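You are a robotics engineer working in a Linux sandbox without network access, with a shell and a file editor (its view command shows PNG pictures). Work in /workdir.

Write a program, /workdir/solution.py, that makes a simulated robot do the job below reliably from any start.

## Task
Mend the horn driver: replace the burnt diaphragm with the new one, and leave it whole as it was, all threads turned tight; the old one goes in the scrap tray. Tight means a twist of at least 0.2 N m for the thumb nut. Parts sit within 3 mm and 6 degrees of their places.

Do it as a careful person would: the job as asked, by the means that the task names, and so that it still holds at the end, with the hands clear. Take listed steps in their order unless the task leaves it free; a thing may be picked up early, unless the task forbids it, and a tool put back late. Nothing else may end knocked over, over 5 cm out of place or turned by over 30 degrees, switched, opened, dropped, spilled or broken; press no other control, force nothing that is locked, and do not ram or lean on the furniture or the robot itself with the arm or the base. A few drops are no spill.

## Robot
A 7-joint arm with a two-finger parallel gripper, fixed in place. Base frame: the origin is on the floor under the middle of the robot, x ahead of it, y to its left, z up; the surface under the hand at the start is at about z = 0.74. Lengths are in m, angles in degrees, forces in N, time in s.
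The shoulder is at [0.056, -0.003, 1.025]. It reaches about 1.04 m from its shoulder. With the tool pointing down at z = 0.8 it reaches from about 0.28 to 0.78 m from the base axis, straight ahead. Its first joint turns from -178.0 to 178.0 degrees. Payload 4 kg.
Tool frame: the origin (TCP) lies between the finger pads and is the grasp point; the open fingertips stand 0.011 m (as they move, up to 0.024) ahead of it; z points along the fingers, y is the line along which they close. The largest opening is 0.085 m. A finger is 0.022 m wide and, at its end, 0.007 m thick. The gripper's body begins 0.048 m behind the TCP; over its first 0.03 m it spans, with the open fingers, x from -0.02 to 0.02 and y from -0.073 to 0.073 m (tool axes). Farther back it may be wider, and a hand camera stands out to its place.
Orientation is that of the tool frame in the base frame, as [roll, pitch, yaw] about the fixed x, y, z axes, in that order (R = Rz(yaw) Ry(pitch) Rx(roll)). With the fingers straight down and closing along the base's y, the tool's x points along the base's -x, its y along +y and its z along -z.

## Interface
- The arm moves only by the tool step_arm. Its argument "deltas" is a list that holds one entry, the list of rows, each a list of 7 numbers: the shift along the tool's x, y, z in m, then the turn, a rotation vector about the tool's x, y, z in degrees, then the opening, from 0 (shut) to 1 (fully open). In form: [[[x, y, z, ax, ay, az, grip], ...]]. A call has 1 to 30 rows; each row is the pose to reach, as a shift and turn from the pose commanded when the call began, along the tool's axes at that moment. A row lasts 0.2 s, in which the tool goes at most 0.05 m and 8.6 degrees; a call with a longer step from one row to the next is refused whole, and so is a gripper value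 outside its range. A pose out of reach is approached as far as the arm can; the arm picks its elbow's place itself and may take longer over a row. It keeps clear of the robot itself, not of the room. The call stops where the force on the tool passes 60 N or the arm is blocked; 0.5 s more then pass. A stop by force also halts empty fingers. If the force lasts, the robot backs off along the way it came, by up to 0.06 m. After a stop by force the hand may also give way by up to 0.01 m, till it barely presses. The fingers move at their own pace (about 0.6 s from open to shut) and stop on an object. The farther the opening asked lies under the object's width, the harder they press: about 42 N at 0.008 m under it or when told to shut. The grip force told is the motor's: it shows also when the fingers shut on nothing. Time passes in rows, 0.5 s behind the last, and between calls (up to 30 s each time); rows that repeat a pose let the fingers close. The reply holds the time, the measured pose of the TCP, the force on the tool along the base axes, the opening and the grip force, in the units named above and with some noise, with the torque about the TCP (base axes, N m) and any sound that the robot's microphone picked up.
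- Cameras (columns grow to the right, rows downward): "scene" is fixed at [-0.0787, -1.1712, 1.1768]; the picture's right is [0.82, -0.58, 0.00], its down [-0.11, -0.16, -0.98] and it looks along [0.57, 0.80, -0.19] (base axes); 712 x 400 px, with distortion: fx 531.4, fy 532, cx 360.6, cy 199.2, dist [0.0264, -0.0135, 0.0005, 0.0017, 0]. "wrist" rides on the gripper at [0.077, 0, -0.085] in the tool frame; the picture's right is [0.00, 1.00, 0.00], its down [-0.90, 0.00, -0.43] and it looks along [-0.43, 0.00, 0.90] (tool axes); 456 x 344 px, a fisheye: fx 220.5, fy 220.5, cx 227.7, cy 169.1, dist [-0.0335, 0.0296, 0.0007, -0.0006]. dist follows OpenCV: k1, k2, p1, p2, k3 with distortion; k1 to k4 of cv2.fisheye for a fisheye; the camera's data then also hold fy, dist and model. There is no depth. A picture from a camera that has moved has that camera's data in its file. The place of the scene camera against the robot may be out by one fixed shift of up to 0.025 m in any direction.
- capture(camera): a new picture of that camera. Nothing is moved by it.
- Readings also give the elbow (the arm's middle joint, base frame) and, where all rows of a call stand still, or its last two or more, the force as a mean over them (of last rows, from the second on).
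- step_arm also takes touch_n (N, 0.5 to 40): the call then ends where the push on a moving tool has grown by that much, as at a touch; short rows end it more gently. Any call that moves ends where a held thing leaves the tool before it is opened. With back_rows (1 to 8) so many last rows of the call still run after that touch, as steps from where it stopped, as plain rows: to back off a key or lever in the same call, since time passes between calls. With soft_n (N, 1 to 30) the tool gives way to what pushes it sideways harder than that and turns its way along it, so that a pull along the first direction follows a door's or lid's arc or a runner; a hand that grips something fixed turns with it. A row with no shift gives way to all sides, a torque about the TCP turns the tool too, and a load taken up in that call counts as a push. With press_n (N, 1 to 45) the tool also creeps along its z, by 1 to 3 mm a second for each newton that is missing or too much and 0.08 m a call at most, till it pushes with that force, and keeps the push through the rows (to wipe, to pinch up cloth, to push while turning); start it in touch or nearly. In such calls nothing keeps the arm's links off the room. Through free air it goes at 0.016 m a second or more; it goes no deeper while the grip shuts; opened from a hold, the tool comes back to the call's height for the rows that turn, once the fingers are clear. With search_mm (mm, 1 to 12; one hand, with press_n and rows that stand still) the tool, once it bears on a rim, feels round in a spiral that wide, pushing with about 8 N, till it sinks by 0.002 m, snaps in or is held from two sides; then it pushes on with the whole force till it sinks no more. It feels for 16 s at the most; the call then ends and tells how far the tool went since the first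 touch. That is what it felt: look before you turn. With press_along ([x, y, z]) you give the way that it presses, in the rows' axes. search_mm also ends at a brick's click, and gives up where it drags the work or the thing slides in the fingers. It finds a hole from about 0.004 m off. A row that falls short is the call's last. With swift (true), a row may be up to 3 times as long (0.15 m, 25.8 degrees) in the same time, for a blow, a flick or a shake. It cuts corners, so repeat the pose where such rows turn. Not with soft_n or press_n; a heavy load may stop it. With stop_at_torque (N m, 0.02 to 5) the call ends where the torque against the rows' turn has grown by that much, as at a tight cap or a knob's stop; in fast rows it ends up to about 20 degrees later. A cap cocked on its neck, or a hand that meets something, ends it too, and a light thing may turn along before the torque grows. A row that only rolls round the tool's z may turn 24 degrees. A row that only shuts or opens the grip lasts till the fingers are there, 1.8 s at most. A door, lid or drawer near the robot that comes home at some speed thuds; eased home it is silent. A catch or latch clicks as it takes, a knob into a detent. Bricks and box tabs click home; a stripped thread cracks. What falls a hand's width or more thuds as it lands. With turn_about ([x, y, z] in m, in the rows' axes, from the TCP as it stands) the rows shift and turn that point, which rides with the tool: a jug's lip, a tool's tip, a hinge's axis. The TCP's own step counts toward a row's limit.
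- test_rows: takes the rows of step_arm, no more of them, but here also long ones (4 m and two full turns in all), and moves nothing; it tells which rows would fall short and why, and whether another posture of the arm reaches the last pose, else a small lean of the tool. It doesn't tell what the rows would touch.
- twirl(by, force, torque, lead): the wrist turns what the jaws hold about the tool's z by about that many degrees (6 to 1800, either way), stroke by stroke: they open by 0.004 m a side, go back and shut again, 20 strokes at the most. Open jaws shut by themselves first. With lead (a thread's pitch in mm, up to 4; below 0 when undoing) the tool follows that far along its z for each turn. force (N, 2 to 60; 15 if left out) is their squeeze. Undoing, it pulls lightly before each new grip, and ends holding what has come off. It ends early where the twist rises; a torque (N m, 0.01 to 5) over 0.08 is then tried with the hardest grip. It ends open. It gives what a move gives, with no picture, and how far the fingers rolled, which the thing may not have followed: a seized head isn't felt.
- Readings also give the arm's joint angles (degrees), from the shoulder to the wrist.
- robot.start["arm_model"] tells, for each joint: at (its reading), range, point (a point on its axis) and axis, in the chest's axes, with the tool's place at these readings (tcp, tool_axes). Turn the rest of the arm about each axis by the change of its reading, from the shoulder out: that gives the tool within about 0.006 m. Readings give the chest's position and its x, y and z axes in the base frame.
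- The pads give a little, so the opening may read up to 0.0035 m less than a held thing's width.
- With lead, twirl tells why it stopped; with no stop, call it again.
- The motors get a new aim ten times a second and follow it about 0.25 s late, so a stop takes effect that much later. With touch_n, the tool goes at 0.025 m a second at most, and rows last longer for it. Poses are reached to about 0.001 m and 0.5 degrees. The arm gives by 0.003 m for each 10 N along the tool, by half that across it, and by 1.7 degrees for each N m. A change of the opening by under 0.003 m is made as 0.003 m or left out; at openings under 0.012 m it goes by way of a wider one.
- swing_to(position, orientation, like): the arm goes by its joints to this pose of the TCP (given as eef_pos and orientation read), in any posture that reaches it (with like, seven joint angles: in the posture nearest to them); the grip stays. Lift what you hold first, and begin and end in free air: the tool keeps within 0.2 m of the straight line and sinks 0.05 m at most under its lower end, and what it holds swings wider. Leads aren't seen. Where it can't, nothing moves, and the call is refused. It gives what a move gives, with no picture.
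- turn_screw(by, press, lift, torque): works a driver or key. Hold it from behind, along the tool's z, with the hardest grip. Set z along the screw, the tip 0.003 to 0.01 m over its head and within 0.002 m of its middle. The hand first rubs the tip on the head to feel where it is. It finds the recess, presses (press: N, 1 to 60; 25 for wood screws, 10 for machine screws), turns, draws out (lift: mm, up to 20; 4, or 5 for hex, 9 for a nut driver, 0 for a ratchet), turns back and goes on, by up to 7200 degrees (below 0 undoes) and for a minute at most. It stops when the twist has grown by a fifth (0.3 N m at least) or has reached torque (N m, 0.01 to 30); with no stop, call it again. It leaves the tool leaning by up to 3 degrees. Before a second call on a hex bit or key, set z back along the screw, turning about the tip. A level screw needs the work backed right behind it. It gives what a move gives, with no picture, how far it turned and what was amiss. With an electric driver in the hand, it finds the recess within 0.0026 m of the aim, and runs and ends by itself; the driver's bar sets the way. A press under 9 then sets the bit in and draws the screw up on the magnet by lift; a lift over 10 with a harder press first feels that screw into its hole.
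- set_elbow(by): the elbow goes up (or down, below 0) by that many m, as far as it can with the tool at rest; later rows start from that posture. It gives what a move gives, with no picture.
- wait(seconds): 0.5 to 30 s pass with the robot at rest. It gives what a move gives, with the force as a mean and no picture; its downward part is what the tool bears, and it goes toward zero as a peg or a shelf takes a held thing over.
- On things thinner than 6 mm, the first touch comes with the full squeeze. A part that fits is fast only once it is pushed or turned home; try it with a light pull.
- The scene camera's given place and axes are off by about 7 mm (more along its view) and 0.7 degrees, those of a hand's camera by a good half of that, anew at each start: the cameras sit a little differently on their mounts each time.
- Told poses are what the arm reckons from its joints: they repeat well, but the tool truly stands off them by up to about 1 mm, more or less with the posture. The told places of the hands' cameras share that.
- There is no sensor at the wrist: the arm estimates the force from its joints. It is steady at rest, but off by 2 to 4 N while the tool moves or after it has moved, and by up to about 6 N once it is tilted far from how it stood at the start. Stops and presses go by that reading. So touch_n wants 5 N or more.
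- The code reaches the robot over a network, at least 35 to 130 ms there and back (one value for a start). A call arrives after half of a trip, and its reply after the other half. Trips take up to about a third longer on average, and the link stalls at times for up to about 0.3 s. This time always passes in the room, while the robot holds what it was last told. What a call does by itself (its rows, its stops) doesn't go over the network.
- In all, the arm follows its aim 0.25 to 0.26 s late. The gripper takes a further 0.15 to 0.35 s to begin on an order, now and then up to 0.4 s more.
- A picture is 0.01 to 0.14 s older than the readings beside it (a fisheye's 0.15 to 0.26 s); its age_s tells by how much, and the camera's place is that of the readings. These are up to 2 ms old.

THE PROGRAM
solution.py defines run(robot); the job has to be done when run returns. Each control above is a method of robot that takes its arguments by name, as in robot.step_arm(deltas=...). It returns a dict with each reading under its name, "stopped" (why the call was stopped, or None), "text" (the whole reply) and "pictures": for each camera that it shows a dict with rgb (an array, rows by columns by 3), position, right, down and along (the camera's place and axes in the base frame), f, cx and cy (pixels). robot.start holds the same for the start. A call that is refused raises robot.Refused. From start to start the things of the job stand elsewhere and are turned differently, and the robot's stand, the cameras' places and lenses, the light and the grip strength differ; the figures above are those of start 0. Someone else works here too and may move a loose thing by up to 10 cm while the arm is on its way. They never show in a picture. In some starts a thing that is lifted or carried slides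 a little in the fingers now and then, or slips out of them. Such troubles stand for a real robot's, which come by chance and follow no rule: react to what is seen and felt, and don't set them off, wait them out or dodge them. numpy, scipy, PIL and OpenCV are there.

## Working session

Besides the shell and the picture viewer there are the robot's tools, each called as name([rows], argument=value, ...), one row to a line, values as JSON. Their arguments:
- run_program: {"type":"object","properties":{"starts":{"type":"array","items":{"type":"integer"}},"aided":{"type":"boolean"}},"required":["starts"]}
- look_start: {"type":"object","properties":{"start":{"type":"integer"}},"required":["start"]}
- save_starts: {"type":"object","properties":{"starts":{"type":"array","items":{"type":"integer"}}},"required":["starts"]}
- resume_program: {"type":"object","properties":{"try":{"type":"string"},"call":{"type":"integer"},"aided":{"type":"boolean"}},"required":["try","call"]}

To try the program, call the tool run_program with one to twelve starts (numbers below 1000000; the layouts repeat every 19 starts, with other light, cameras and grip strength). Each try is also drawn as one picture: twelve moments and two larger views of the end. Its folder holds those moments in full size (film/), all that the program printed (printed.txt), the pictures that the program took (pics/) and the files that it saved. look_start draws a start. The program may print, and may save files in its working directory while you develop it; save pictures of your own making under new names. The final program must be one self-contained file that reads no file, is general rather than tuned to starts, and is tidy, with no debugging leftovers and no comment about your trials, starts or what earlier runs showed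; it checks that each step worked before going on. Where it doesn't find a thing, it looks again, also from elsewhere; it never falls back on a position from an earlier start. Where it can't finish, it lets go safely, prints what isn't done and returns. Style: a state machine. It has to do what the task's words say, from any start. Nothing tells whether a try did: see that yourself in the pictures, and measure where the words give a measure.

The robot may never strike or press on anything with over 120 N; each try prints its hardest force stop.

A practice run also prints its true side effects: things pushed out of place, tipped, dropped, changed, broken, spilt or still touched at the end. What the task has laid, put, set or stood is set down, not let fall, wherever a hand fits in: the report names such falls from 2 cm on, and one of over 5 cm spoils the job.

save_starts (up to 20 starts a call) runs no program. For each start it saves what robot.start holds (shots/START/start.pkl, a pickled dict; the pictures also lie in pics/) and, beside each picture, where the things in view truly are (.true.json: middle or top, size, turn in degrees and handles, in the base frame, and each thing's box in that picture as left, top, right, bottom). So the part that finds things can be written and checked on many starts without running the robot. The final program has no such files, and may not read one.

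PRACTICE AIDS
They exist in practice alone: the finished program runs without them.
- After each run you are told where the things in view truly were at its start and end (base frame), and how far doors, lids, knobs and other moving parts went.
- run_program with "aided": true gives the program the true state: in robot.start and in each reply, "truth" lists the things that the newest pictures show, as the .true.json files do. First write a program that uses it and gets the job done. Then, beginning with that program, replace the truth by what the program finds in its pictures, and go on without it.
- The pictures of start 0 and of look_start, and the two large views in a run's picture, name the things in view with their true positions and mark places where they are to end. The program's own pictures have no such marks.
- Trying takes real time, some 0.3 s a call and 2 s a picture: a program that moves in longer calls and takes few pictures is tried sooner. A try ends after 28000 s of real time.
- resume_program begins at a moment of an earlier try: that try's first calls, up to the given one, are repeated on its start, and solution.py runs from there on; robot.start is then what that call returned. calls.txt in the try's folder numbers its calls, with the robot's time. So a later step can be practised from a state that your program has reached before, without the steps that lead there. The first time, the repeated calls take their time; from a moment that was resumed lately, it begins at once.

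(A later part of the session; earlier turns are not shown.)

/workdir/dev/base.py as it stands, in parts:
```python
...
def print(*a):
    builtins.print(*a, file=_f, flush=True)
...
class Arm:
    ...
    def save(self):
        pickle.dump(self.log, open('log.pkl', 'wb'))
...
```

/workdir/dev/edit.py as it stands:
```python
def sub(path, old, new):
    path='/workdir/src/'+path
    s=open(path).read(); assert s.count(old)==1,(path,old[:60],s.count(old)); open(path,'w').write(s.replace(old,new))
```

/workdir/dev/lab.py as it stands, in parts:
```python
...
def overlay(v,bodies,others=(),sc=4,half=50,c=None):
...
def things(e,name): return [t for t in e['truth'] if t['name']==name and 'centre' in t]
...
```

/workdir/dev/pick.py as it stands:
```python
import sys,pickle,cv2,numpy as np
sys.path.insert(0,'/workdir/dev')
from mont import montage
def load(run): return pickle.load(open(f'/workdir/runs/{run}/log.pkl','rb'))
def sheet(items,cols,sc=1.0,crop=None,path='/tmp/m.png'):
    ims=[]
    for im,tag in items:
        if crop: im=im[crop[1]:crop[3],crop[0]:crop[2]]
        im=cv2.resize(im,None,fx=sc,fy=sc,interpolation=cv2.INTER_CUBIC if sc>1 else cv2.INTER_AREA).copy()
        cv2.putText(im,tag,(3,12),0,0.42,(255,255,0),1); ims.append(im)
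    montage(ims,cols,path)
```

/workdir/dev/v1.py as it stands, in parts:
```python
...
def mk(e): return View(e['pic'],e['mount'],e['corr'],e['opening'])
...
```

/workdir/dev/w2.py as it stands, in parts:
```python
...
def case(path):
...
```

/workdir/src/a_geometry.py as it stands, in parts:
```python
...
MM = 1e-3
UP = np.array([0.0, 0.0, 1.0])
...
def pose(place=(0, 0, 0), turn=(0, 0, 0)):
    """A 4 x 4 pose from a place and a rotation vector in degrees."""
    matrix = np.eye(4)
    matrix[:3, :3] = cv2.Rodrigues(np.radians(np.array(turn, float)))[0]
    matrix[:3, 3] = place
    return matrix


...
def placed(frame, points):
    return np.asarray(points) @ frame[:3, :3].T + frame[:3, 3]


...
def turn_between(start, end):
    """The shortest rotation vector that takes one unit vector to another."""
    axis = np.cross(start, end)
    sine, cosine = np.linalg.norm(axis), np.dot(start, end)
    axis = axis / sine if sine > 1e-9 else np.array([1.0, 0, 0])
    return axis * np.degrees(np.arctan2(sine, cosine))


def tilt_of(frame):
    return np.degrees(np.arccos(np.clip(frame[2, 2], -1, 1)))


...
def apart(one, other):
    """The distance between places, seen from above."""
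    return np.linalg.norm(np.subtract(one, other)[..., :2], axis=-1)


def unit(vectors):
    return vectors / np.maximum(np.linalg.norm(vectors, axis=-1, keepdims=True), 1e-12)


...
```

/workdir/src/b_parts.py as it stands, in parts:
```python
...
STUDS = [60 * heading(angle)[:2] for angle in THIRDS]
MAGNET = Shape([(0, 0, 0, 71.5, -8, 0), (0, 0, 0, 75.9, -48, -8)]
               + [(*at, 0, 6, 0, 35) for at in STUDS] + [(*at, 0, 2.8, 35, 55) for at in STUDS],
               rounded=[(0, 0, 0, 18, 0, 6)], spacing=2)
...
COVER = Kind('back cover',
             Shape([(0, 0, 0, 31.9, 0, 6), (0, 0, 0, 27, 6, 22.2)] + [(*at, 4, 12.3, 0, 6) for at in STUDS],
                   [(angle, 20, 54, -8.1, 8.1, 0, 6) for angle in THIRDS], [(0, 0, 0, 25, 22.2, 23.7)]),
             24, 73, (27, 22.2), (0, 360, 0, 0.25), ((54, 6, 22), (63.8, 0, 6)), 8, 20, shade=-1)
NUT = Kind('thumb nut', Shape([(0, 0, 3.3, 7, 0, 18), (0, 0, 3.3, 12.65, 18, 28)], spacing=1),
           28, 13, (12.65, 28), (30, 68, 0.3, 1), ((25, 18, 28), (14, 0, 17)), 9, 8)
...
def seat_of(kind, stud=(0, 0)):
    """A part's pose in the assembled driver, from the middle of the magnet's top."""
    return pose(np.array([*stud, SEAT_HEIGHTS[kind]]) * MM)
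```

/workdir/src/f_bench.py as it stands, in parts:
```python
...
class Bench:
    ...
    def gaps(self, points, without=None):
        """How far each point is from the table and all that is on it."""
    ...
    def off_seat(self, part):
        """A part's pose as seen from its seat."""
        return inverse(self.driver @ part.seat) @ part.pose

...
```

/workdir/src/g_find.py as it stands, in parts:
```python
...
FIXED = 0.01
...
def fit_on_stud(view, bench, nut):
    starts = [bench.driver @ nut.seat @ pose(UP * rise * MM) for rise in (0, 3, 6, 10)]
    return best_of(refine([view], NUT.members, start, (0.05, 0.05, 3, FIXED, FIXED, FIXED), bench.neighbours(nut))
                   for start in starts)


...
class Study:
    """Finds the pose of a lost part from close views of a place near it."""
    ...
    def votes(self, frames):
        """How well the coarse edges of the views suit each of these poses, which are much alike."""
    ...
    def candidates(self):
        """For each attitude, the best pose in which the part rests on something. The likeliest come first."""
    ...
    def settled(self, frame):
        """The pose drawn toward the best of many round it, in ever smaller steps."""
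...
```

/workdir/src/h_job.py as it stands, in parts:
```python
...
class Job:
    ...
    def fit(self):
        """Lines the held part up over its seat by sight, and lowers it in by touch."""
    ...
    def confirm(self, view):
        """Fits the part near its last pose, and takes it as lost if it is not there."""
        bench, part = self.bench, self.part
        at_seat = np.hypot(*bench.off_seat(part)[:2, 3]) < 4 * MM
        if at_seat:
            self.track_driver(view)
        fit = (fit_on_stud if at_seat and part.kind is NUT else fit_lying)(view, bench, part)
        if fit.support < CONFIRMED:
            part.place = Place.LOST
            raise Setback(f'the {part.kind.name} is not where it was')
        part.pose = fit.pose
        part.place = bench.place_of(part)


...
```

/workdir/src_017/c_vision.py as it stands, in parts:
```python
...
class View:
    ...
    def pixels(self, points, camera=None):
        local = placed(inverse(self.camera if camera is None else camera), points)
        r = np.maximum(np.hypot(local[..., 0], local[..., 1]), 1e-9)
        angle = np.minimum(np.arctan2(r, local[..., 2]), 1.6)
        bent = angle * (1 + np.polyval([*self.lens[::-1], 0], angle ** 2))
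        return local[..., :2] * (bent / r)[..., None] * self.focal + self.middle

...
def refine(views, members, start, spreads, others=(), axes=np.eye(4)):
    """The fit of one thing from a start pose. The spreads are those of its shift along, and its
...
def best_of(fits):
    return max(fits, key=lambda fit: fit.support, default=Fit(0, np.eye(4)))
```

```bash
cd /workdir && for s in 112 114 115 119; do echo == $s; grep -n -B9 -A10 "has moved" runs/019_start$s/out.txt | cut -c1-200 | head -44; done
```

```text
== 112
186-    p94 fit_driver 0.57 err [-1.6  0.5 -0.5] yaw 0.2 
187-    touch -0.5 lateral [0.2 0.1] at [588.8  52.7 867. ] tw -68 [0.2 0. ] [14.1, 39.9, 14.7, 84.1, -11.3, 57.4, -58.8]
188-    p95 fit_driver 0.62 err [-0.9  0.4 -0.5] yaw -0.1 
189-    p95 fit_lying 0.66 err [-0.8  0.  -0.5] tilt 0.0/0 yaw -0.1 
190-LOCATE THUMB NUT (BENCH) call 335 t 806 real 1958
191-    grasp w 25.0 open 39.0 rest 0 at [552.8 147.1 790.2] tw -94 [-5.8 -1.3] cpu 7
192-    p96 fit_lying 0.67 err [-1.3  0.4 -0.5] tilt 0.0/0 
193-TAKE THUMB NUT (BENCH) call 337 t 815 real 1982
194-    p97 fit_lying 0.00 err [-1.3  0.4 -0.5] tilt 0.0/0 
195:  SETBACK the thumb nut has moved | at [550.9 152.1 830. ] [-77.2  -5.9  -1.4] [33.3, 42.1, 20.8, 89.7, -9.9, 50.9, -88.4] 
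196-LOCATE THUMB NUT (BENCH) call 341 t 822 real 1994
197-    grasp w 25.0 open 39.0 rest 0 at [552.2 147.4 790.2] tw 86 [-5.8 -1.3] cpu 18
198-    p98 fit_lying 0.72 err [-0.3  0.  -0.5] tilt 0.0/0 
199-TAKE THUMB NUT (BENCH) call 344 t 846 real 2057
200-    p99 fit_lying 0.60 err [-0.2 -1.  -0.5] tilt 0.0/0 
201-    shut to 25.5 force 36.4
202-    p100 fit_held 0.47 err [ 0.  -0.6 -0.4] tilt 0.1/0 hold [ 1.6  0.2 42.6] open 25.5 
203-FIT THUMB NUT (HAND) call 350 t 854 real 2085
204-    >> 352 step_arm {'heard': 'thud'} None [-0.4, 36.8, -28.6, 84.9, 25.4, 64.1, 80.0]
205-  INJECTED DROP thumb nut [558.4 116.2 915.7] from driver 70.8 gripping False
--
263-    p130 fit_held 0.77 err [-1.6  0.4  1.7] tilt 0.2/1 hold [-15.3   0.5  33.4] open 26.0 
264-    touch 1.8 lateral [0.7 0.2] at [ 609.6 -133.6  781.3] tw -81 [-47.7   4.1] [13.1, 61.5, 6.9, 77.3, 45.6, 64.5, -133.1]
265-SEARCH THUMB NUT (LOST) call 465 t 1156 real 2824
266-    p134 study 0.77 err [-1.1 -0.  -0.5] tilt 0.0/0 hint [ 610. -148.] cpu 8
267-LOCATE THUMB NUT (BENCH) call 476 t 1177 real 2864
268-    grasp w 25.0 open 39.0 rest 0 at [ 608.9 -148.   780.3] tw 119 [0. 0.] cpu 0
269-    p135 fit_lying 0.73 err [-0.8  0.  -0.5] tilt 0.0/0 
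270-TAKE THUMB NUT (BENCH) call 478 t 1188 real 2875
271-    p136 fit_lying 0.07 err [-61.   13.9  -0.5] tilt 0.0/0 
272:  SETBACK the thumb nut has moved | at [ 609.  -148.9  821.4] [103.5  -0.1  -0.1] [-40.3, 59.3, -53.5, 76.0, 48.2, 67.9, 86.5] 
273-LOCATE THUMB NUT (BENCH) call 482 t 1194 real 2885
274-    grasp w 25.0 open 39.0 rest 0 at [ 609.2 -148.   780.3] tw 149 [0. 0.] cpu 0
275-    p137 fit_lying 0.05 err [-60.5  12.8  -0.5] tilt 0.0/0 
276-  SETBACK the thumb nut is not where it was | at [ 609.2 -147.6  840.3] [133.5  -0.3  -0.1] [-41.9, 60.4, -60.0, 75.1, 52.4, 72.9, 114.2] 
277-SEARCH THUMB NUT (LOST) call 484 t 1196 real 2890
278-    p141 study 0.79 err [-0.6 -0.1 -0.5] tilt 0.0/0 hint [ 676. -216.] cpu 9
279-LOCATE THUMB NUT (BENCH) call 495 t 1218 real 2931
280-    grasp w 25.0 open 39.0 rest 0 at [ 675.4 -216.1  780.3] tw 93 [0. 0.] cpu 0
281-    p142 fit_lying 0.70 err [-0.4  0.2 -0.5] tilt 0.0/0 
282-TAKE THUMB NUT (BENCH) call 497 t 1230 real 2944
== 114
131-    p70 fit_driver 0.56 err [ 0.5 -0.9 -0.2] yaw 0.2 
132-    touch 0.1 lateral [ 0.4 -0.2] at [607.6   2.2 825.2] tw -28 [ 0.1 -0. ] [-14.1, 47.9, -25.7, 81.4, 22.8, 55.9, -45.0]
133-    p71 fit_driver 0.66 err [-0.7 -0.7 -0.2] yaw -0.5 
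134-    p71 fit_lying 0.53 err [-0.7 -0.1  0.3] tilt 0.0/0 
135-LOCATE CORK GASKET (BENCH) call 261 t 662 real 1565
136-    grasp w 57.5 open 71.5 rest 0 at [451.8   8.4 761.2] tw -45 [0. 0.] cpu 0
137-    p72 fit_lying 0.74 err [-0.5 -0.3 -0.2] tilt 0.0/0 
138-TAKE CORK GASKET (BENCH) call 263 t 665 real 1571
139-    p73 fit_lying 0.10 err [ -6.3 -62.6  -0.2] tilt 0.0/0 
140:  SETBACK the cork gasket has moved | at [451.7   6.8 801.9] [-43.7  -0.2  -0.5] [-13.4, 34.4, -20.0, 115.7, 21.2, 32.8, -65.0] 
141-LOCATE CORK GASKET (BENCH) call 267 t 670 real 1578
142-    grasp w 57.5 open 71.5 rest 0 at [451.5   7.7 761.2] tw -90 [0. 0.] cpu 0
143-    p74 fit_lying 0.06 err [ -7.1 -62.2  -0.2] tilt 0.0/0 
144-  SETBACK the cork gasket is not where it was | at [451.3   8.1 820.9] [-88.3   0.2   0.2] [-6.5, 30.9, -10.2, 114.5, 8.7, 35.5, -97.7] 
145-SEARCH CORK GASKET (LOST) call 269 t 673 real 1583
146-    p78 study 0.73 err [-0.6  0.1 -0.2] tilt 0.0/0 hint [460.  70.] cpu 9
147-LOCATE CORK GASKET (BENCH) call 279 t 691 real 1618
148-    grasp w 57.5 open 71.5 rest 0 at [457.4  72.1 761.2] tw -144 [-0. -0.] cpu 0
149-    p79 fit_lying 0.73 err [-0.7  0.1 -0.2] tilt 0.0/0 
150-TAKE CORK GASKET (BENCH) call 281 t 703 real 1630
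--
208-    p103 fit_driver 0.64 err [-0.2 -0.4 -0.2] yaw -0.1 
209-    touch -0.4 lateral [-0.   0.2] at [606.4   1.9 867.1] tw -134 [0.1 0. ] [9.9, 41.9, 17.6, 80.5, -13.8, 59.7, -123.2]
210-    p104 fit_driver 0.62 err [-0.2 -0.9 -0.2] yaw 0.1 
211-    p104 fit_lying 0.60 err [-0.  -0.1 -0.2] tilt 0.0/0 yaw -0.8 
212-LOCATE THUMB NUT (BENCH) call 356 t 821 real 1970
213-    grasp w 25.0 open 39.0 rest 0 at [600.3 103.7 793. ] tw -99 [-6.  -0.2] cpu 19
214-    p105 fit_lying 0.71 err [ 0.1 -0.3 -0.2] tilt 0.0/0 
215-TAKE THUMB NUT (BENCH) call 358 t 844 real 2027
216-    p106 fit_lying 0.00 err [ 0.1 -0.3 -0.2] tilt 0.0/0 
217:  SETBACK the thumb nut has moved | at [600.6 107.3 832.2] [-87.6  -5.9  -0.3] [19.4, 45.3, 9.0, 80.1, -0.6, 55.9, -100.3] 
218-LOCATE THUMB NUT (BENCH) call 362 t 849 real 2044
219-    grasp w 25.0 open 39.0 rest 0 at [600.8 103.7 790. ] tw 81 [-6.  -0.2] cpu 19
220-    p107 fit_lying 0.68 err [-0.1 -1.4 -0.2] tilt 0.0/0 
221-TAKE THUMB NUT (BENCH) call 365 t 875 real 2128
222-    p108 fit_lying 0.56 err [-0.3 -1.4 -0.2] tilt 0.0/0 
223-    shut to 25.1 force 32.2
224-    p109 fit_held 0.50 err [ 0.4 -1.4 -0.5] tilt 0.1/0 hold [-2.9  0.1 42.6] open 25.1 
225-FIT THUMB NUT (HAND) call 371 t 882 real 2146
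226-    p110 fit_held 0.49 err [-0.4 -0.8 -0.1] tilt 0.1/0 hold [-2.9  0.2 42.6] open 25.1 
227-    p110 fit_driver 0.51 err [ 0.1 -1.5 -0.2] yaw -0.2 
== 115
232-    p113 fit_driver 0.62 err [-0.1 -0.7 -0.7] yaw 0.0 
233-    touch -0.3 lateral [-0.3  0.3] at [576.4 -26.6 866.4] tw -12 [-0.2  0.1] [-18.3, 41.1, -26.1, 86.2, 20.3, 57.3, -28.5]
234-    p114 fit_driver 0.62 err [ 0.2 -1.  -0.7] yaw -0.2 
235-    p114 fit_lying 0.63 err [ 0.4 -0.1 -0.7] tilt 0.0/0 yaw 0.3 
236-LOCATE THUMB NUT (BENCH) call 396 t 895 real 2115
237-    grasp w 25.0 open 39.0 rest 0 at [540.3  67.2 793. ] tw -68 [-5.2 -3. ] cpu 15
238-    p115 fit_lying 0.84 err [-0.3 -0.9 -0.7] tilt 0.0/0 
239-TAKE THUMB NUT (BENCH) call 398 t 914 real 2181
240-    p116 fit_lying 0.00 err [-0.3 -0.9 -0.7] tilt 0.0/0 
241:  SETBACK the thumb nut has moved | at [538.2  71.3 832.9] [-60.3  -5.4  -3.1] [5.3, 37.2, -10.3, 98.2, 17.4, 44.6, -86.1] 
242-LOCATE THUMB NUT (BENCH) call 402 t 919 real 2196
243-    grasp w 25.0 open 39.0 rest 0 at [541.7  72.5 792.5] tw -99 [-6.  0.] cpu 18
244-    p117 fit_lying 0.73 err [-0.4 -0.8 -0.7] tilt 0.0/0 
245-TAKE THUMB NUT (BENCH) call 404 t 939 real 2237
246-    p118 fit_lying 0.58 err [-0.5 -0.8 -0.7] tilt 0.0/0 
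247-    shut to 26.0 force 39.6
248-    p119 fit_held 0.52 err [-0.3 -0.8 -0.7] tilt 0.1/1 hold [ 1.9 -0.2 45.8] open 26.0 
249-FIT THUMB NUT (HAND) call 410 t 946 real 2252
250-    >> 412 step_arm {'heard': 'thud'} None [10.4, 35.4, 5.7, 81.4, 0.8, 67.4, -134.7]
251-  INJECTED DROP thumb nut [561.1  42.  917.9] from driver 69.4 gripping False
--
266-    p134 fit_held 0.73 err [ 0.  -0.4  1.1] tilt 0.2/1 hold [-18.2  -0.3  33. ] open 26.0 
267-    touch 1.2 lateral [-0.4  0. ] at [421.7 161.1 773.4] tw 86 [50.8 18.4] [-47.5, 85.0, -68.7, 103.1, 29.1, 49.6, 89.5]
268-SEARCH THUMB NUT (LOST) call 454 t 1062 real 2518
269-    p138 study 0.80 err [ 0.5 -0.7 -0.7] tilt 0.0/0 hint [418. 178.] cpu 8
270-LOCATE THUMB NUT (BENCH) call 465 t 1084 real 2563
271-    grasp w 25.0 open 39.0 rest 0 at [415.5 176.3 772.1] tw 93 [-0.  0.] cpu 1
272-    p139 fit_lying 0.67 err [ 0.4 -0.9 -0.7] tilt 0.0/0 
273-TAKE THUMB NUT (BENCH) call 467 t 1095 real 2578
274-    p140 fit_lying 0.12 err [ 52.6 -15.3  -0.7] tilt 0.0/0 
275:  SETBACK the thumb nut has moved | at [415.4 175.9 812.5] [120.    0.1  -0. ] [-12.6, 49.4, -61.4, 113.0, 55.6, 53.8, 41.8] 
276-LOCATE THUMB NUT (BENCH) call 471 t 1100 real 2587
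277-    grasp w 25.0 open 39.0 rest 0 at [415.4 176.1 772.1] tw 123 [-0.  0.] cpu 0
278-    p141 fit_lying 0.11 err [ 52.2 -13.4  -0.7] tilt 0.0/0 
279-  SETBACK the thumb nut is not where it was | at [415.4 176.9 832.6] [149.7  -0.1  -0. ] [-15.7, 52.0, -69.8, 111.8, 57.6, 61.3, 69.1] 
280-SEARCH THUMB NUT (LOST) call 473 t 1103 real 2591
281-    p145 study 0.76 err [-0.1  0.2 -0.7] tilt 0.0/0 hint [368. 192.] cpu 8
282-LOCATE THUMB NUT (BENCH) call 483 t 1122 real 2630
283-    grasp w 25.0 open 39.0 rest 0 at [362.9 191.2 772.1] tw 133 [-0. -0.] cpu 0
284-    p146 fit_lying 0.67 err [ 0.1 -0.3 -0.7] tilt 0.0/0 
285-TAKE THUMB NUT (BENCH) call 485 t 1132 real 2641
== 119
210-    stroke torques [-0.15, -0.01, 0.0, 0.11, 0.18, -0.07, -0.03]
211-    >> 362 twirl {'fingers rolled': 16.0, 'strokes': 2} the twist at the wrist rose to the torque asked for [-11.5, 63.1, -53.2, 50.6, 46.0, 82.8, -40.8]
212-    p99 fit_driver 0.51 err [-0.3  1.1  0. ] yaw -0.3 
213-    p99 fit_on_stud 0.53 err [0.3 0.9 0.5] tilt 0.0/0 rise 0.5 
214-LOCATE THUMB NUT (BENCH) call 365 t 894 real 2459
215-    grasp w 25.0 open 39.0 rest 0 at [555.8  79.9 793.2] tw -25 [-1.7 -5.8] cpu 16
216-    p100 fit_lying 0.72 err [-0.1  0.9 -0. ] tilt 0.0/0 
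217-TAKE THUMB NUT (BENCH) call 367 t 913 real 2533
218-    p101 fit_lying 0.00 err [-0.1  0.9 -0. ] tilt 0.0/0 
219:  SETBACK the thumb nut has moved | at [552.6  82.3 833.6] [-16.6  -1.6  -5.8] [-20.1, 48.6, -52.7, 97.7, 51.7, 55.0, -69.5] 
220-LOCATE THUMB NUT (BENCH) call 371 t 918 real 2544
221-    grasp w 25.0 open 39.0 rest 0 at [556.1  80.9 790.2] tw 154 [-1.7 -5.8] cpu 20
222-    p102 fit_lying 0.60 err [ 0.7 -0.1 -0. ] tilt 0.0/0 
223-TAKE THUMB NUT (ASTRAY) call 374 t 945 real 2600
224-    p103 fit_lying 0.50 err [ 1.8 -0.1 -0. ] tilt 0.0/0 
225-    shut to 26.0 force 40.4
226-    p104 fit_held 0.36 err [ 0.2 -0.2  0.1] tilt 0.0/0 hold [-1.8  0.1 42.7] open 26.0 
227-FIT THUMB NUT (HAND) call 380 t 952 real 2616
228-  INJECTED DROP thumb nut [583.2  72.4 916.5] from driver 73.1 gripping False
229-  SETBACK the thumb nut has slipped out | at [583.2  72.4 916.5] [151.6  -2.9  -5.3] [-26.8, 61.3, -84.3, 84.9, 66.9, 86.9, 95.3] 
```

```bash
cd /workdir/dev && export OMP_NUM_THREADS=1 && cat v1.py && cat > t2.py <<'E'
from v1 import *
L=load('019_start123'); ims=[]
for i in (100,101,106,111,112,117,118):
    e=L[i]; v=mk(e); t=min(things(e,'thumb nut'),key=lambda t:apart(t['centre'],(.615,.182,0))); print(i,t['centre'],t['tilt'],t.get('size'))
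    T=pose(t['centre'])@pose(-NUT.middle)
    f=refine([v],NUT.members,T,(1,1,3,.01,.01,.01)); print('   ',round(f.support,2),(f.pose-T)[:3,3]*1e3, 'eye',(v.eye-T[:3,3])*1e3)
    ims.append(overlay(v,[(NUT.shape,f.pose)],sc=4,half=45))
ims.append(0*ims[0]); cv2.imwrite('/tmp/m.png',np.vstack([np.hstack(ims[:4]),np.hstack(ims[4:])])[...,::-1])
E
python t2.py
```

```text
from lab import *
def mk(e): return View(e['pic'],e['mount'],e['corr'],e['opening'])
def bench_of(L):
    V=[mk(e) for e in L[:2]]; b=chart_bench(V); b.move_driver(next(e['driver'] for e in L if e['tag'].startswith('search'))); return b
if __name__=='__main__':
    L=load('014_start6'); print([e['tag'] for e in L]); b=bench_of(L); pickle.dump((b.driver,b.mat,b.tray,b.room,b.grey),open('/tmp/b6.pkl','wb'))
    V=[mk(e) for e in L[-3:]]; t=things(L[-1],'new diaphragm')[0]; print(t)
    f=study(V,b,b.stack[NEW],np.array([.452,-.112,0])); print(f)
    sheet([(overlay(v,[(DIAPHRAGM,f.pose)],(),4,60),'') for v in V]+[(overlay(v,[(DIAPHRAGM,pose((9,9,9)))],(),4,60,v.pixels(f.pose[:3,3])),'') for v in V],3,1)
100 [0.617, 0.182, 0.865] 0 [0.026, 0.025, 0.028]
    0.65 [-1.17 -0.74 -0.5 ] eye [-78.42   1.35 137.12]
101 [0.617, 0.182, 0.859] 0 [0.026, 0.025, 0.028]
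    0.7 [0.18 0.75 2.29] eye [ 72.22  22.38 141.22]
106 [0.617, 0.182, 0.859] 0 [0.026, 0.025, 0.028]
    0.65 [-0.55 -0.5   0.41] eye [-78.03   1.66 138.02]
111 [0.617, 0.182, 0.859] 0 [0.026, 0.025, 0.028]
    0.69 [-1.   -0.56  0.43] eye [-76.62   0.48 137.52]
112 [0.617, 0.182, 0.859] 0 [0.026, 0.025, 0.028]
    0.7 [-0.05  0.22  1.28] eye [ 72.26  22.99 143.02]
117 [0.617, 0.182, 0.859] 0 [0.026, 0.025, 0.028]
    0.66 [-0.88 -0.23 -0.77] eye [-78.22   0.84 137.02]
118 [0.617, 0.182, 0.859] 0 [0.026, 0.025, 0.028]
    0.66 [0.43 0.64 1.68] eye [ 71.25  22.4  141.42]
```

View /tmp/m.png

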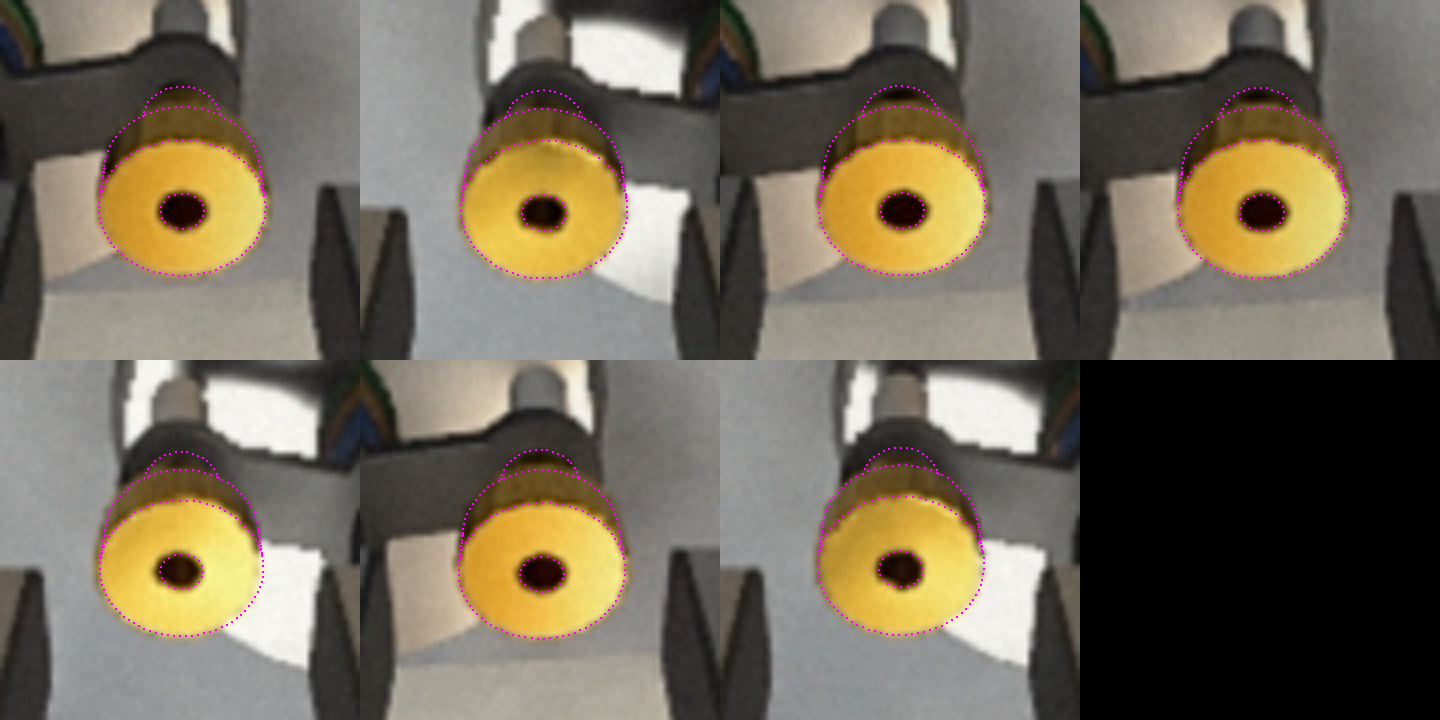

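```bash
cd /workdir/dev && export OMP_NUM_THREADS=1 && cat lab.py | head -40 && cat > t3.py <<'E'
from v1 import *
import glob,sys
rows=[]
for run in sorted(glob.glob('/workdir/runs/01[5679]_*')):
    try: L=load(run.split('/')[-1])
    except Exception as e: continue
    for i,e in enumerate(L[:-1]):
        if not e['tag'].split()[0] in('screw','unscrew','fit') or 'thumb' not in e['tag'] or e['opening']<.03 or not e['truth']: continue
        v=mk(e); ns=things(e,'thumb nut'); 
        if not ns: continue
        t=min(ns,key=lambda t:apart(t['centre'],v.tool[:3,3])); D=L[i+1]['driver']
        if apart(t['centre'],v.tool[:3,3])>.01 or t['tilt']>3: continue
        seat=min((D@seat_of(NUT,s) for s in STUDS),key=lambda S:apart(S[:3,3],t['centre']))
        true=(t['centre'][2]-.859)*1e3
        oth=[(MAGNET,D),(COVER.shape,D@seat_of(COVER))]
        r=[true]
        for sp in (.05,.12,.25,.5):
            f=best_of(refine([v],NUT.members,seat@pose(UP*k*MM),(sp,sp,3,FIXED,FIXED,FIXED),oth) for k in (0,3,6,10))
            r+=[f.support,(f.pose[2,3]-seat[2,3])*1e3-true,apart(f.pose[:3,3],t['centre'])*1e3]
        rows.append(r)
rows=np.array(rows); np.save('/tmp/stud.npy',rows); print(len(rows),np.unique(rows[:,0].round(),return_counts=True))
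np.set_printoptions(precision=2,suppress=True)
for k in range(4):
    s,h,l=rows[:,1+3*k:4+3*k].T
    print(k,'support',np.percentile(s,[0,1,5,50]),'rise err',np.percentile(h,[0,1,5,50,95,99,100]),'lat',np.percentile(l,[50,95,100]))
E
time python t3.py
```

```text
import sys,pickle,time,os; sys.path.insert(0,'/workdir/dev')
from pick import *
for _f in sorted(os.listdir('/workdir/src')):
    if _f[0] in 'abcdefgh' and _f.endswith('.py'): exec(compile(open('/workdir/src/'+_f).read(),_f,'exec'))
np.set_printoptions(precision=2,suppress=True,linewidth=170)
MOUNT=None
def mount_of(L):
    ms=[]
    for e in L:
        if e['cam']=='wrist':
            T=np.eye(4);T[:3,:3]=e['R'];T[:3,3]=e['p']; ms.append(inverse(T)@camera_pose(e['pic']))
    M=pose(np.median([m[:3,3] for m in ms],0)); M[:3,:3]=Rotation.from_matrix([m[:3,:3] for m in ms]).mean().as_matrix(); return M
def mkview(e,M,corr=np.eye(4)):
    v=View(e['pic'],M,corr,e['opening']); v.e=e; return v
def overlay(v,bodies,others=(),sc=4,half=50,c=None):
    _,_,px,n=visible_edges(v,bodies,others)
    if c is None: c=(px.min(0)+px.max(0))/2 if len(px) else np.array([228,172])
    o=np.clip(np.round(c).astype(int)-half,0,np.array([456,344])-2*half)
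    im=cv2.resize(v.rgb[o[1]:o[1]+2*half,o[0]:o[0]+2*half],None,fx=sc,fy=sc,interpolation=cv2.INTER_CUBIC).copy()
    for u in (px-o+.5)*sc-.5: 
        x,y=np.round(u).astype(int)
        if 0<=x<im.shape[1]-1 and 0<=y<im.shape[0]-1: im[y:y+2,x:x+2]=(255,0,255)
    return im
def things(e,name): return [t for t in e['truth'] if t['name']==name and 'centre' in t]
def true_driver(e):
    m=things(e,'driver magnet')[0]; return pose([*m['centre'][:2],0.804],UP*(m['yaw']+90))
461 (array([0., 6.]), array([252, 209]))
0 support [0.34 0.4  0.49 0.62] rise err [-3.37 -2.37 -1.76 -0.2   0.91  1.51  1.77] lat [0.85 1.83 2.77]
1 support [0.35 0.41 0.5  0.63] rise err [-3.26 -2.33 -1.75 -0.17  0.9   1.45  1.74] lat [0.83 1.8  2.74]
2 support [0.44 0.49 0.53 0.65] rise err [-3.01 -2.17 -1.56 -0.1   0.95  1.45  1.68] lat [0.78 1.7  2.7 ]
3 support [0.45 0.52 0.56 0.66] rise err [-3.04 -1.92 -1.23  0.24  1.34  1.95  2.21] lat [0.77 1.66 2.55]
real	3m57.683s
user	3m54.060s
sys	0m2.973s
```

```bash
cd /workdir && python - <<'E'
import sys; sys.path.insert(0,'dev')
from edit import sub
sub('g_find.py',"(0.05, 0.05, 3, FIXED, FIXED, FIXED)","(0.3, 0.3, 3, FIXED, FIXED, FIXED)")
sub('h_job.py',"""        at_seat = np.hypot(*bench.off_seat(part)[:2, 3]) < 4 * MM
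""","""        at_seat = np.hypot(*bench.off_seat(part)[:2, 3]) < 4 * MM and tilt_of(part.pose) < 5
""")
E
grep -v "^    >>" runs/019_start113/out.txt | cut -c1-190 | sed -n 1,110p; cat dev/w1.py; cat dev/w5.py; cat dev/bm.sh
```

```text
SURVEY () call 0 t 0 real 0
    p1 chart_bench 1.00 err [2. 1. 0.] yaw 0.0 mat [600.8  60.9] -89 tray [ 659. -258.] true [([0.598, 0.064, 0.744], -89.0)] cpu 7
CALIBRATE () call 4 t 10 real 29
    p6 calibrate_camera 0.67 err [0.3 0.1 0. ] yaw 0.3 corr [1.  1.1 1.9] [-0.  -0.1  0.1] 
    touch 0.2 lateral [ 0.2 -0.1] at [622.3 147.1 886.5] tw -120 [0. 0.] [25.8, 45.7, 22.6, 69.8, -17.2, 68.1, -108.0]
    p6 calibrate_camera 0.67 err [0.3 0.1 0.2] yaw 0.3 corr [1.  1.1 1.7] [-0.  -0.1  0.1] 
SEARCH NEW DIAPHRAGM (LOST) call 18 t 43 real 96
    p10 study 0.67 err [0.  0.2 0.7] tilt 0.0/0 hint [ 478. -126.] cpu 11
UNSCREW THUMB NUT (SEAT) call 28 t 64 real 177
    p11 fit_driver 0.67 err [ 0.6 -0.2  0.2] yaw 0.3 
    p11 fit_on_stud 0.67 err [-0.4 -0.9  0.3] tilt 0.0/0 rise 0.1 
    p12 fit_held 0.55 err [ 0.9 -0.   0.6] tilt 0.1/0 hold [-1.1 -0.1 33.4] open 24.8 
SET_DOWN THUMB NUT (HAND) call 49 t 169 real 492
  INJECTED DROP thumb nut [607.3 227.8 906.5] from driver 82.4 gripping False
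  SETBACK the thumb nut has slipped out | at [607.3 227.8 906.5] [179.7   0.1  -0.2] [-3.3, 61.9, -70.6, 63.7, 56.5, 86.6, 125.2] 
SEARCH THUMB NUT (LOST) call 53 t 176 real 503
    p16 study 0.40 err [10.9  7.8  5.1] tilt 91.6/90 hint [608. 234.] cpu 9
    p19 study 0.20 err [192.7  20.4  -5.8] tilt 180.0/90 hint [778. 252.] cpu 12
    p23 study 0.27 err [251.3 126.1  -5.8] tilt 0.0/90 hint [818. 346.] cpu 8
    p26 study 0.32 err [231.9 117.   -1.8] tilt 26.5/90 hint [788. 306.] cpu 7
    p30 study 0.30 err [ 209.8  111.  -107.5] tilt 54.0/0 hint [828. 200.] cpu 9
    p33 study 0.06 err [ 15.8  27.  -40.8] tilt 0.0/0 hint [686. 118.] cpu 12
    p37 study 0.06 err [  1.8   0.9 -40.8] tilt 180.0/0 hint [580. 138.] cpu 12
    p40 study 0.06 err [ -93.4 -247.1  -96.8] tilt 0.0/0 hint [ 472. -120.] cpu 9
    p44 study 0.16 err [192.9  16.1  -5.8] tilt 0.0/90 hint [774. 212.] cpu 10
    p47 study 0.41 err [-7.9 -8.7  4. ] tilt 74.9/90 hint [574. 182.] cpu 12
    p51 study 0.07 err [  0.8   1.9 -40.8] tilt 180.0/0 hint [576.  96.] cpu 11
    p54 study 0.05 err [ 15.2 -22.9 -40.8] tilt 180.0/0 hint [586.  60.] cpu 9
  SETBACK the thumb nut is not to be found | at [586.5  60.7 918.7] [-73.4   0.1  -0.2] [0.3, 36.5, -10.4, 79.9, 6.8, 64.1, -85.1] 
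SEARCH THUMB NUT (LOST) call 143 t 454 real 1004
    p58 study 0.38 err [9.1 5.5 4.5] tilt 95.8/90 hint [612. 228.] cpu 13
    p61 study 0.29 err [207.5  58.1  -7.4] tilt 92.6/90 hint [778. 252.] cpu 7
    p65 study 0.27 err [251.2 127.   -5.8] tilt 0.0/90 hint [816. 348.] cpu 7
    p68 study 0.31 err [233.5 117.5  -1.6] tilt 140.6/90 hint [790. 310.] cpu 9
    p72 study 0.26 err [ 201.6  104.7 -104.8] tilt 0.0/0 hint [828. 200.] cpu 7
    p75 study 0.04 err [ 13.7  28.9 -40.8] tilt 0.0/0 hint [686. 118.] cpu 9
    p79 study 0.06 err [0.5 0.2 6.2] tilt 180.0/0 hint [582. 138.] cpu 11
    p82 study 0.05 err [ -91.8 -247.1  -96.8] tilt 0.0/0 hint [ 472. -120.] cpu 8
    p86 study 0.16 err [192.3  16.   -5.8] tilt 0.0/90 hint [774. 212.] cpu 11
    p89 study 0.42 err [-7.6 -7.2  6.4] tilt 76.1/90 hint [576. 184.] cpu 12
    p93 study 0.07 err [ 21.7  -8.  -40.8] tilt 0.0/0 hint [576.  96.] cpu 12
    p96 study 0.05 err [ 10.1 -15.1 -40.8] tilt 180.0/0 hint [588.  58.] cpu 8
  SETBACK the thumb nut is not to be found | at [588.2  58.  918.2] [-74.8   0.1   0. ] [-15.7, 42.5, -40.4, 78.6, 27.9, 69.0, -102.0] 
GIVE_UP THUMB NUT (LOST) call 233 t 735 real 1508
WITHDRAW THUMB NUT (LOST) call 233 t 735 real 1508
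END 234 744.4 1517 left 16 the thumb nut is not to be found
# builds the benchmark of studies: /workdir/bm/*.pkl
from v1 import *
import re,glob
os.makedirs('/workdir/bm',exist_ok=True)
def centre_pose(kind,t):
    c=np.array(t['centre'])
    if kind is COVER: c=c-0.0153*heading(t['yaw']+90)
    return pose(c-kind.middle,UP*(t['yaw']+90))
if __name__=='__main__':
  for f in sorted(glob.glob('/workdir/runs/'+sys.argv[1]+'_*/out.txt')):
    run=f.split('/')[-2]; L=load(run); b=chart_bench([mk(e) for e in L[:2]]); n=0
    for l in open(f):
        m=re.match(r'\s+p(\d+) study ([\d.]+) .*hint \[([^\]]+)\]',l)
        if not m: continue
        i=int(m[1]); hint=np.array([*map(float,m[3].split()),0])/1e3; name=L[i]['tag'][7:]
        seen={}
        for e in L[max(i-60,0):i+1]:
            for nm in {t['name'] for t in e['truth'] if 'centre' in t}: 
                if nm!='thumb nut': seen[nm]=things(e,nm)
        nuts=[]
        for e in L[i-3:i+1]:
            for t in things(e,'thumb nut'):
                if all(np.linalg.norm(np.subtract(t['centre'],u['centre']))>.005 for u in nuts): nuts.append(t)
        seen['thumb nut']=nuts
        now=[t for e in L[i-2:i+1] for t in things(e,name)]
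        pickle.dump(dict(run=run,i=i,name=name,hint=hint,old=float(m[2]),views=L[i-2:i+1],bench=(L[i]['driver'],b.mat,b.tray,b.room,b.grey),seen=seen,now=now),open(f'/workdir/bm/{run[:3]}_{run[9:]}_{i}.pkl','wb')); n+=1
    print(run,n,end='; ',flush=True)
from w2 import *
R={**pickle.load(open('/tmp/w3_0.pkl','rb')),**pickle.load(open('/tmp/w3_1.pkl','rb'))}
ims=[]
for k in sys.argv[1:]:
    c,V,b,part,hint,t=case(f'/workdir/bm/{k}.pkl'); p=R[k+'.pkl']['rec'][0]
    print(k,placed(p['pose'],part.kind.middle),tilt_of(p['pose']),[(u['centre'],u['tilt']) for u in c['now'][:1]],b.driver[:3,3])
    for v in V: ims.append((overlay(v,[(part.kind.shape,p['pose'])],b.bodies(part),*((1,100) if part.kind is COVER else (2,50))),k))
sheet(ims,6,1)
cd /workdir; export OMP_NUM_THREADS=1 OPENBLAS_NUM_THREADS=1
python dev/w6.py 0 "$@" > /tmp/w6_0.txt 2>&1 & python dev/w6.py 1 "$@" > /tmp/w6_1.txt 2>&1; wait; cat /tmp/w6_?.txt | sort
```

```bash
cd /workdir/dev && export OMP_NUM_THREADS=1 && python w1.py 019 && cat w2.py w6.py && cat > t4.py <<'E'
from v1 import *
L=load('019_start113'); ims=[]
for i in (13,14,15,16,45,46,47,56,57,58,87,88):
    e=L[i]; v=mk(e); t=min(things(e,'thumb nut'),key=lambda t:t['centre'][2]); print(i,t['centre'],t['tilt'],t['yaw'],t.get('size'))
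    ims.append(overlay(v,[(NUT.shape,pose((9,9,9)))],sc=4,half=40,c=v.pixels(np.array(t['centre']))))
cv2.imwrite('/tmp/m.png',np.vstack([np.hstack(ims[k:k+4]) for k in (0,4,8)])[...,::-1])
E
python t4.py
```

```text
019_start112 10; 019_start113 25; 019_start114 11; 019_start115 10; 019_start116 8; 019_start117 11; 019_start118 7; 019_start119 9; 019_start120 7; 019_start121 15; 019_start122 10; 019_start123 10; from w1 import *
KINDS={k.name:k for k in (BURNT,NEW,GASKET,RING,FELT,COVER,NUT)}
def case(path):
    c=pickle.load(open(path,'rb')); d,mat,tray,room,grey=c['bench']; mat=mat@pose(turn=UP*180*(mat[0,1]<0)); b=Bench(d,mat.copy(),tray.copy(),room,grey); b.move_driver(d)
    kind=KINDS[c['name']]; hint=c['hint']
    near=sorted([t for t in c['now'] if apart(t['centre'],hint)<0.075],key=lambda t:(t['tilt']<3 and kind is NUT and t['centre'][2]>.85 and apart(t['centre'],hint)>.02,apart(t['centre'],hint)))
    t=near[0] if near else None
    for p in b.parts: p.place=Place.LOST
    for k,p in b.stack.items():
        ts=c['seen'].get(k.name)
        if k is not kind and ts and ts[0]['tilt'] in (0,180): p.pose=centre_pose(k,ts[0]); p.pose[2,3]+=d[2,3]-.804; p.place=Place.BENCH
    nuts=[u for u in c['seen']['thumb nut'] if u['tilt']<3 and not(kind is NUT and t and apart(u['centre'],t['centre'])<.006)]
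    part=b.nuts[2] if kind is NUT else b.stack[kind]
    for p,u in zip([n for n in b.nuts if n is not part],nuts): p.pose=centre_pose(NUT,u); p.pose[2,3]+=d[2,3]-.804; p.place=Place.BENCH
    return c,[mk(e) for e in c['views']],b,part,hint,t
def error(part,fit,t):
    if t is None: return None
    c=np.array(t['centre']); tt=t['tilt']; ft=tilt_of(fit.pose)
    if part.kind is COVER:
        s=placed(fit.pose,part.kind.skin); e=max(np.linalg.norm(placed(fit.pose,part.kind.middle)-c)-.0155,0)
    else: e=np.linalg.norm(placed(fit.pose,part.kind.middle)-c)
    if part.kind.reversible: tt,ft=min(tt,180-tt),min(ft,180-ft)
    return e*1e3,ft-tt
if __name__=='__main__':
    import collections
    rows=collections.defaultdict(list)
    for f in sorted(glob.glob('/workdir/bm/*.pkl')):
        c=pickle.load(open(f,'rb')); near=[t for t in c['now'] if apart(t['centre'],c['hint'])<0.06]
        key=(c['name'],c['run'][9:],tuple(np.round(near[0]['centre'],2)) if near else None,near[0]['tilt'] if near else tuple((c['hint'][:2]/.05).round()))
        rows[key].append(f)
    keep=[f for k,v in rows.items() for f in v[:2 if k[2] else 1]]
    for k,v in rows.items():
        for f in v:
            if f not in keep: os.remove(f)
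    cnt=collections.Counter((k[0],k[2] is not None) for k in rows); print(len(keep),cnt)
    for k in sorted(rows,key=str):
        if k[2] and k[3] not in (0,): print(k[0][:8],k[1],[float(x) for x in k[2]],k[3],os.path.basename(rows[k][0]))
from w2 import *
HARD='46_38 46_41 46_45 46_48 46_59 46_62 46_76 48_54 48_10 48_63 49_102 49_105 49_109 49_41 49_202 50_115 50_118 50_181 51_108 51_111 51_115 51_136 51_143 51_38 53_16 56_141 56_171 57_22 58_86 58_124 61_101 61_192 63_125 63_128 63_34 63_53 63_75 63_78 71_139 71_125'.split()
files=sorted(glob.glob('/workdir/bm/*.pkl')) if sys.argv[2]=='all' else [f'/workdir/bm/{k if k[0]=="0" else "016_"+k}.pkl' for k in (HARD if sys.argv[2]=='hard' else sys.argv[2:])]
out={}
for f in files[int(sys.argv[1])%2::1 if sys.argv[1]=='2' else 2]:
    c,V,b,part,hint,t=case(f); t0=time.time(); S=Study(V,b,part,hint); r=S.best(); e=error(part,r,t)
    raw=support(V,[(part.kind.shape,r.pose)],S.others); ok=e is not None and e[0]<4 and abs(e[1])<6
    print(('ok  ' if r.support>.5 else 'WEAK') if ok else 'MISS' if t and r.support<.38 else 'none' if r.support<.38 else 'FALSE',os.path.basename(f)[:-4],part.kind.name[:8],t and t['tilt'],'old',c['old'],'new %.2f raw %.2f'%(r.support,raw),e and np.round(e),'%.0fs'%(time.time()-t0),flush=True)
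    out[os.path.basename(f)]=dict(rec=[dict(pose=r.pose)])
pickle.dump(out,open(f'/tmp/w3_{int(sys.argv[1])%2}.pkl','wb'))
13 [0.601, 0.234, 0.76] 90 20.0 [0.026, 0.025, 0.028]
14 [0.601, 0.234, 0.76] 90 20.0 [0.026, 0.025, 0.028]
15 [0.601, 0.234, 0.76] 90 20.0 [0.026, 0.025, 0.028]
16 [0.601, 0.234, 0.76] 90 20.0 [0.026, 0.025, 0.028]
45 [0.601, 0.234, 0.76] 90 20.0 [0.026, 0.025, 0.028]
46 [0.601, 0.234, 0.76] 90 20.0 [0.026, 0.025, 0.028]
47 [0.601, 0.234, 0.76] 90 20.0 [0.026, 0.025, 0.028]
56 [0.601, 0.234, 0.76] 90 20.0 [0.026, 0.025, 0.028]
57 [0.601, 0.234, 0.76] 90 20.0 [0.026, 0.025, 0.028]
58 [0.601, 0.234, 0.76] 90 20.0 [0.026, 0.025, 0.028]
87 [0.601, 0.234, 0.76] 90 20.0 [0.026, 0.025, 0.028]
88 [0.601, 0.234, 0.76] 90 20.0 [0.026, 0.025, 0.028]
```

View /tmp/m.png

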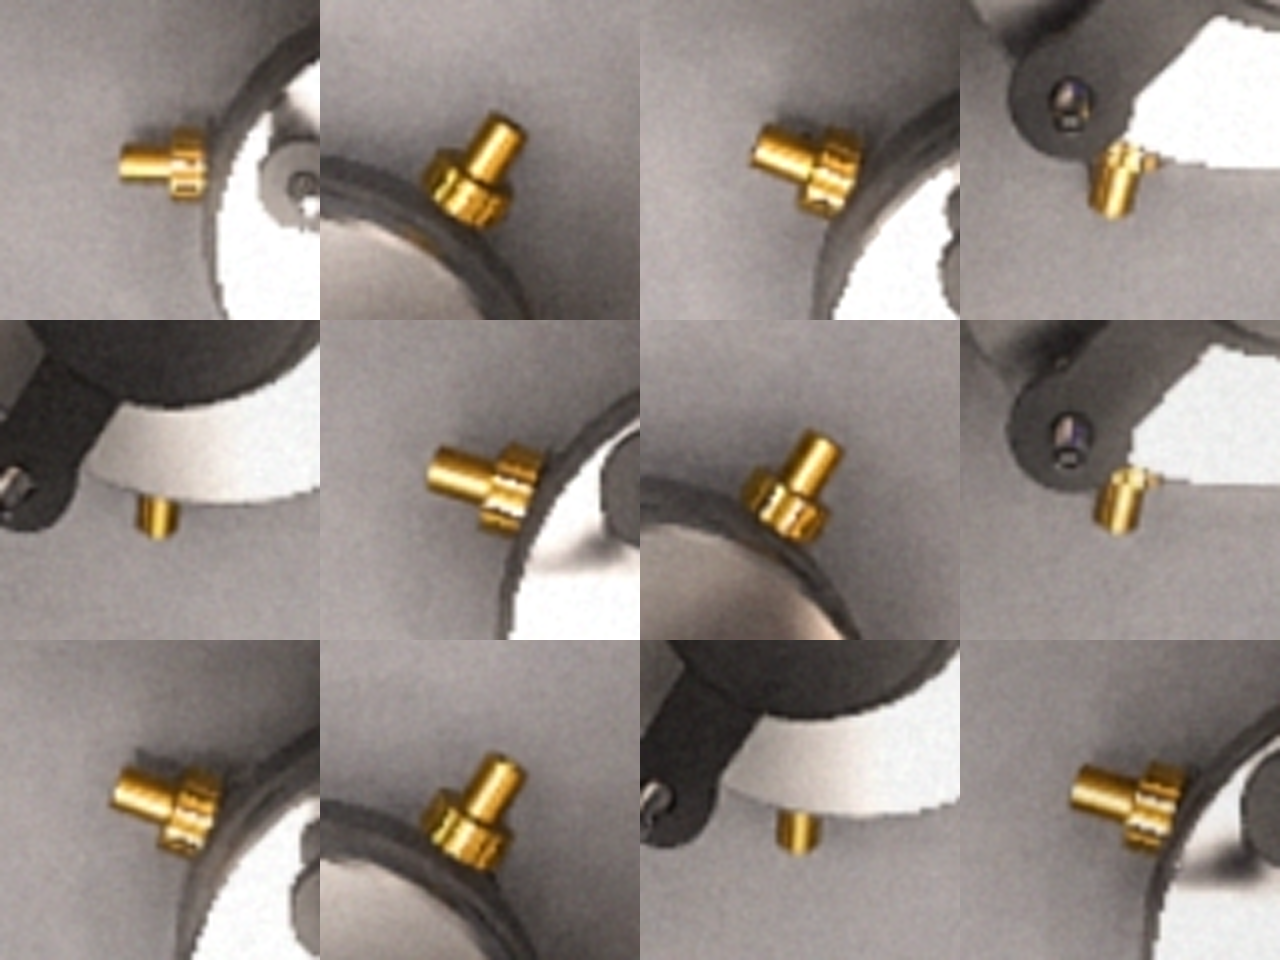

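```bash
cd /workdir/dev && export OMP_NUM_THREADS=1 && cat > t5.py <<'E'
from w2 import *
for k in ('019_113_16','019_113_47','019_113_58','019_113_89'):
    c,V,b,part,hint,t=case(f'/workdir/bm/{k}.pkl'); S=Study(V,b,part,hint)
    t=min(c['now'],key=lambda t:t['centre'][2]); cen=np.array(t['centre']); ax=unit((b.driver[:3,3]-cen)*(1,1,0))
    T=pose(cen,turn_between(UP,ax))@pose(-NUT.middle)
    f=S.fit(T,8); print(k,'true start',round(f.support,2),(placed(f.pose,NUT.middle)-cen)*1e3,round(tilt_of(f.pose)),'votes',S.votes(f.pose[None]), 'gap',b.gaps(placed(f.pose,NUT.skin),part).min()*1e3, 'hint',(hint-cen)[:2]*1e3)
    C=S.candidates()
    for j,s in enumerate(C[:30]):
        ang=np.degrees(np.arccos(np.clip(s[:3,2]@ax,-1,1)))
        if j<5 or ang<35: 
            g=S.fit(S.settled(s),8); print('   ',j,S.votes(s[None]),(placed(s,NUT.middle)-cen)*1e3,round(ang),'->',round(g.support,2),(placed(g.pose,NUT.middle)-cen)*1e3)
E
python t5.py
```

```text
019_113_16 true start 0.63 [-0.06  0.64  0.85] 90 votes [0.91] gap 0.04544198244949005 hint [7. 0.]
    0 [1.03] [10.    6.    0.82] 74 -> 0.37 [10.95  7.73  5.01]
    1 [0.77] [-5.   -3.    0.82] 106 -> 0.37 [-7.39 -6.76 13.48]
    2 [0.78] [10.    9.    1.23] 76 -> 0.33 [9.4  6.81 1.43]
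    3 [0.88] [10.    6.   -0.64] 74 -> 0.39 [10.89  7.74  5.12]
    4 [0.69] [-11.     3.     5.13] 94 -> 0.24 [-11.05   2.11   8.86]
019_113_47 true start 0.68 [-0.01  0.79 -0.34] 90 votes [0.87] gap -1.2423765301002865 hint [-27. -52.]
    0 [0.68] [-6.   -7.   37.66] 106 -> 0.3 [-7.06 -6.52 35.74]
    1 [0.56] [-15.    -7.    -0.64] 106 -> 0.37 [-10.24  -5.88   5.96]
    2 [0.35] [-9.   -7.   22.47] 106 -> 0.25 [-9.56 -9.61 20.63]
    3 [0.45] [  9.   -34.    69.67] 86 -> 0.08 [  7.04 -35.47  67.46]
    4 [0.35] [  6.   -37.    88.41] 59 -> 0.05 [  8.38 -37.54  73.66]
    28 [0.32] [-18.    -7.    42.08] 34 -> 0.2 [-14.42  -4.99  39.92]
019_113_58 true start 0.63 [-0.32  0.61  0.42] 90 votes [0.76] gap -0.3789672224226992 hint [11. -6.]
    0 [0.94] [11.    6.    0.82] 74 -> 0.33 [10.03  5.89 -1.27]
    1 [0.65] [-7.   -3.    0.82] 106 -> 0.31 [-10.19  -1.03   1.95]
    2 [0.81] [ 8.    6.   -0.64] 74 -> 0.31 [ 9.77  6.02 -1.33]
    3 [0.62] [11.    9.    1.23] 76 -> 0.33 [ 9.57  5.93 -1.61]
    4 [0.61] [8.   9.   6.73] 97 -> 0.29 [5.81 8.6  3.21]
019_113_89 true start 0.65 [ 0.56  0.18 -1.  ] 90 votes [0.77] gap -1.782399752702224 hint [-25. -50.]
    0 [0.67] [-10.    -5.    -0.64] 106 -> 0.34 [-9.41 -6.49 10.48]
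    1 [0.53] [-7.   -8.   40.52] 106 -> 0.29 [-6.22 -6.7  35.82]
    2 [0.39] [ 8. -5. 48.] 105 -> 0.24 [ 7.1  -4.07 39.76]
    3 [0.41] [  8.  -35.   70.2] 90 -> 0.08 [  7.04 -39.45  69.17]
    4 [0.27] [-16.    -8.    47.91] 86 -> 0.09 [-11.04 -10.28  37.02]
    5 [0.43] [ 5.   -5.   52.71] 22 -> 0.17 [ 2.51 -2.89 53.24]
    24 [0.34] [-16.    -5.    40.45] 34 -> 0.19 [-14.59  -4.41  39.9 ]
    25 [0.4] [-13.    -5.    38.92] 25 -> 0.29 [-10.37  -2.96  36.08]
```

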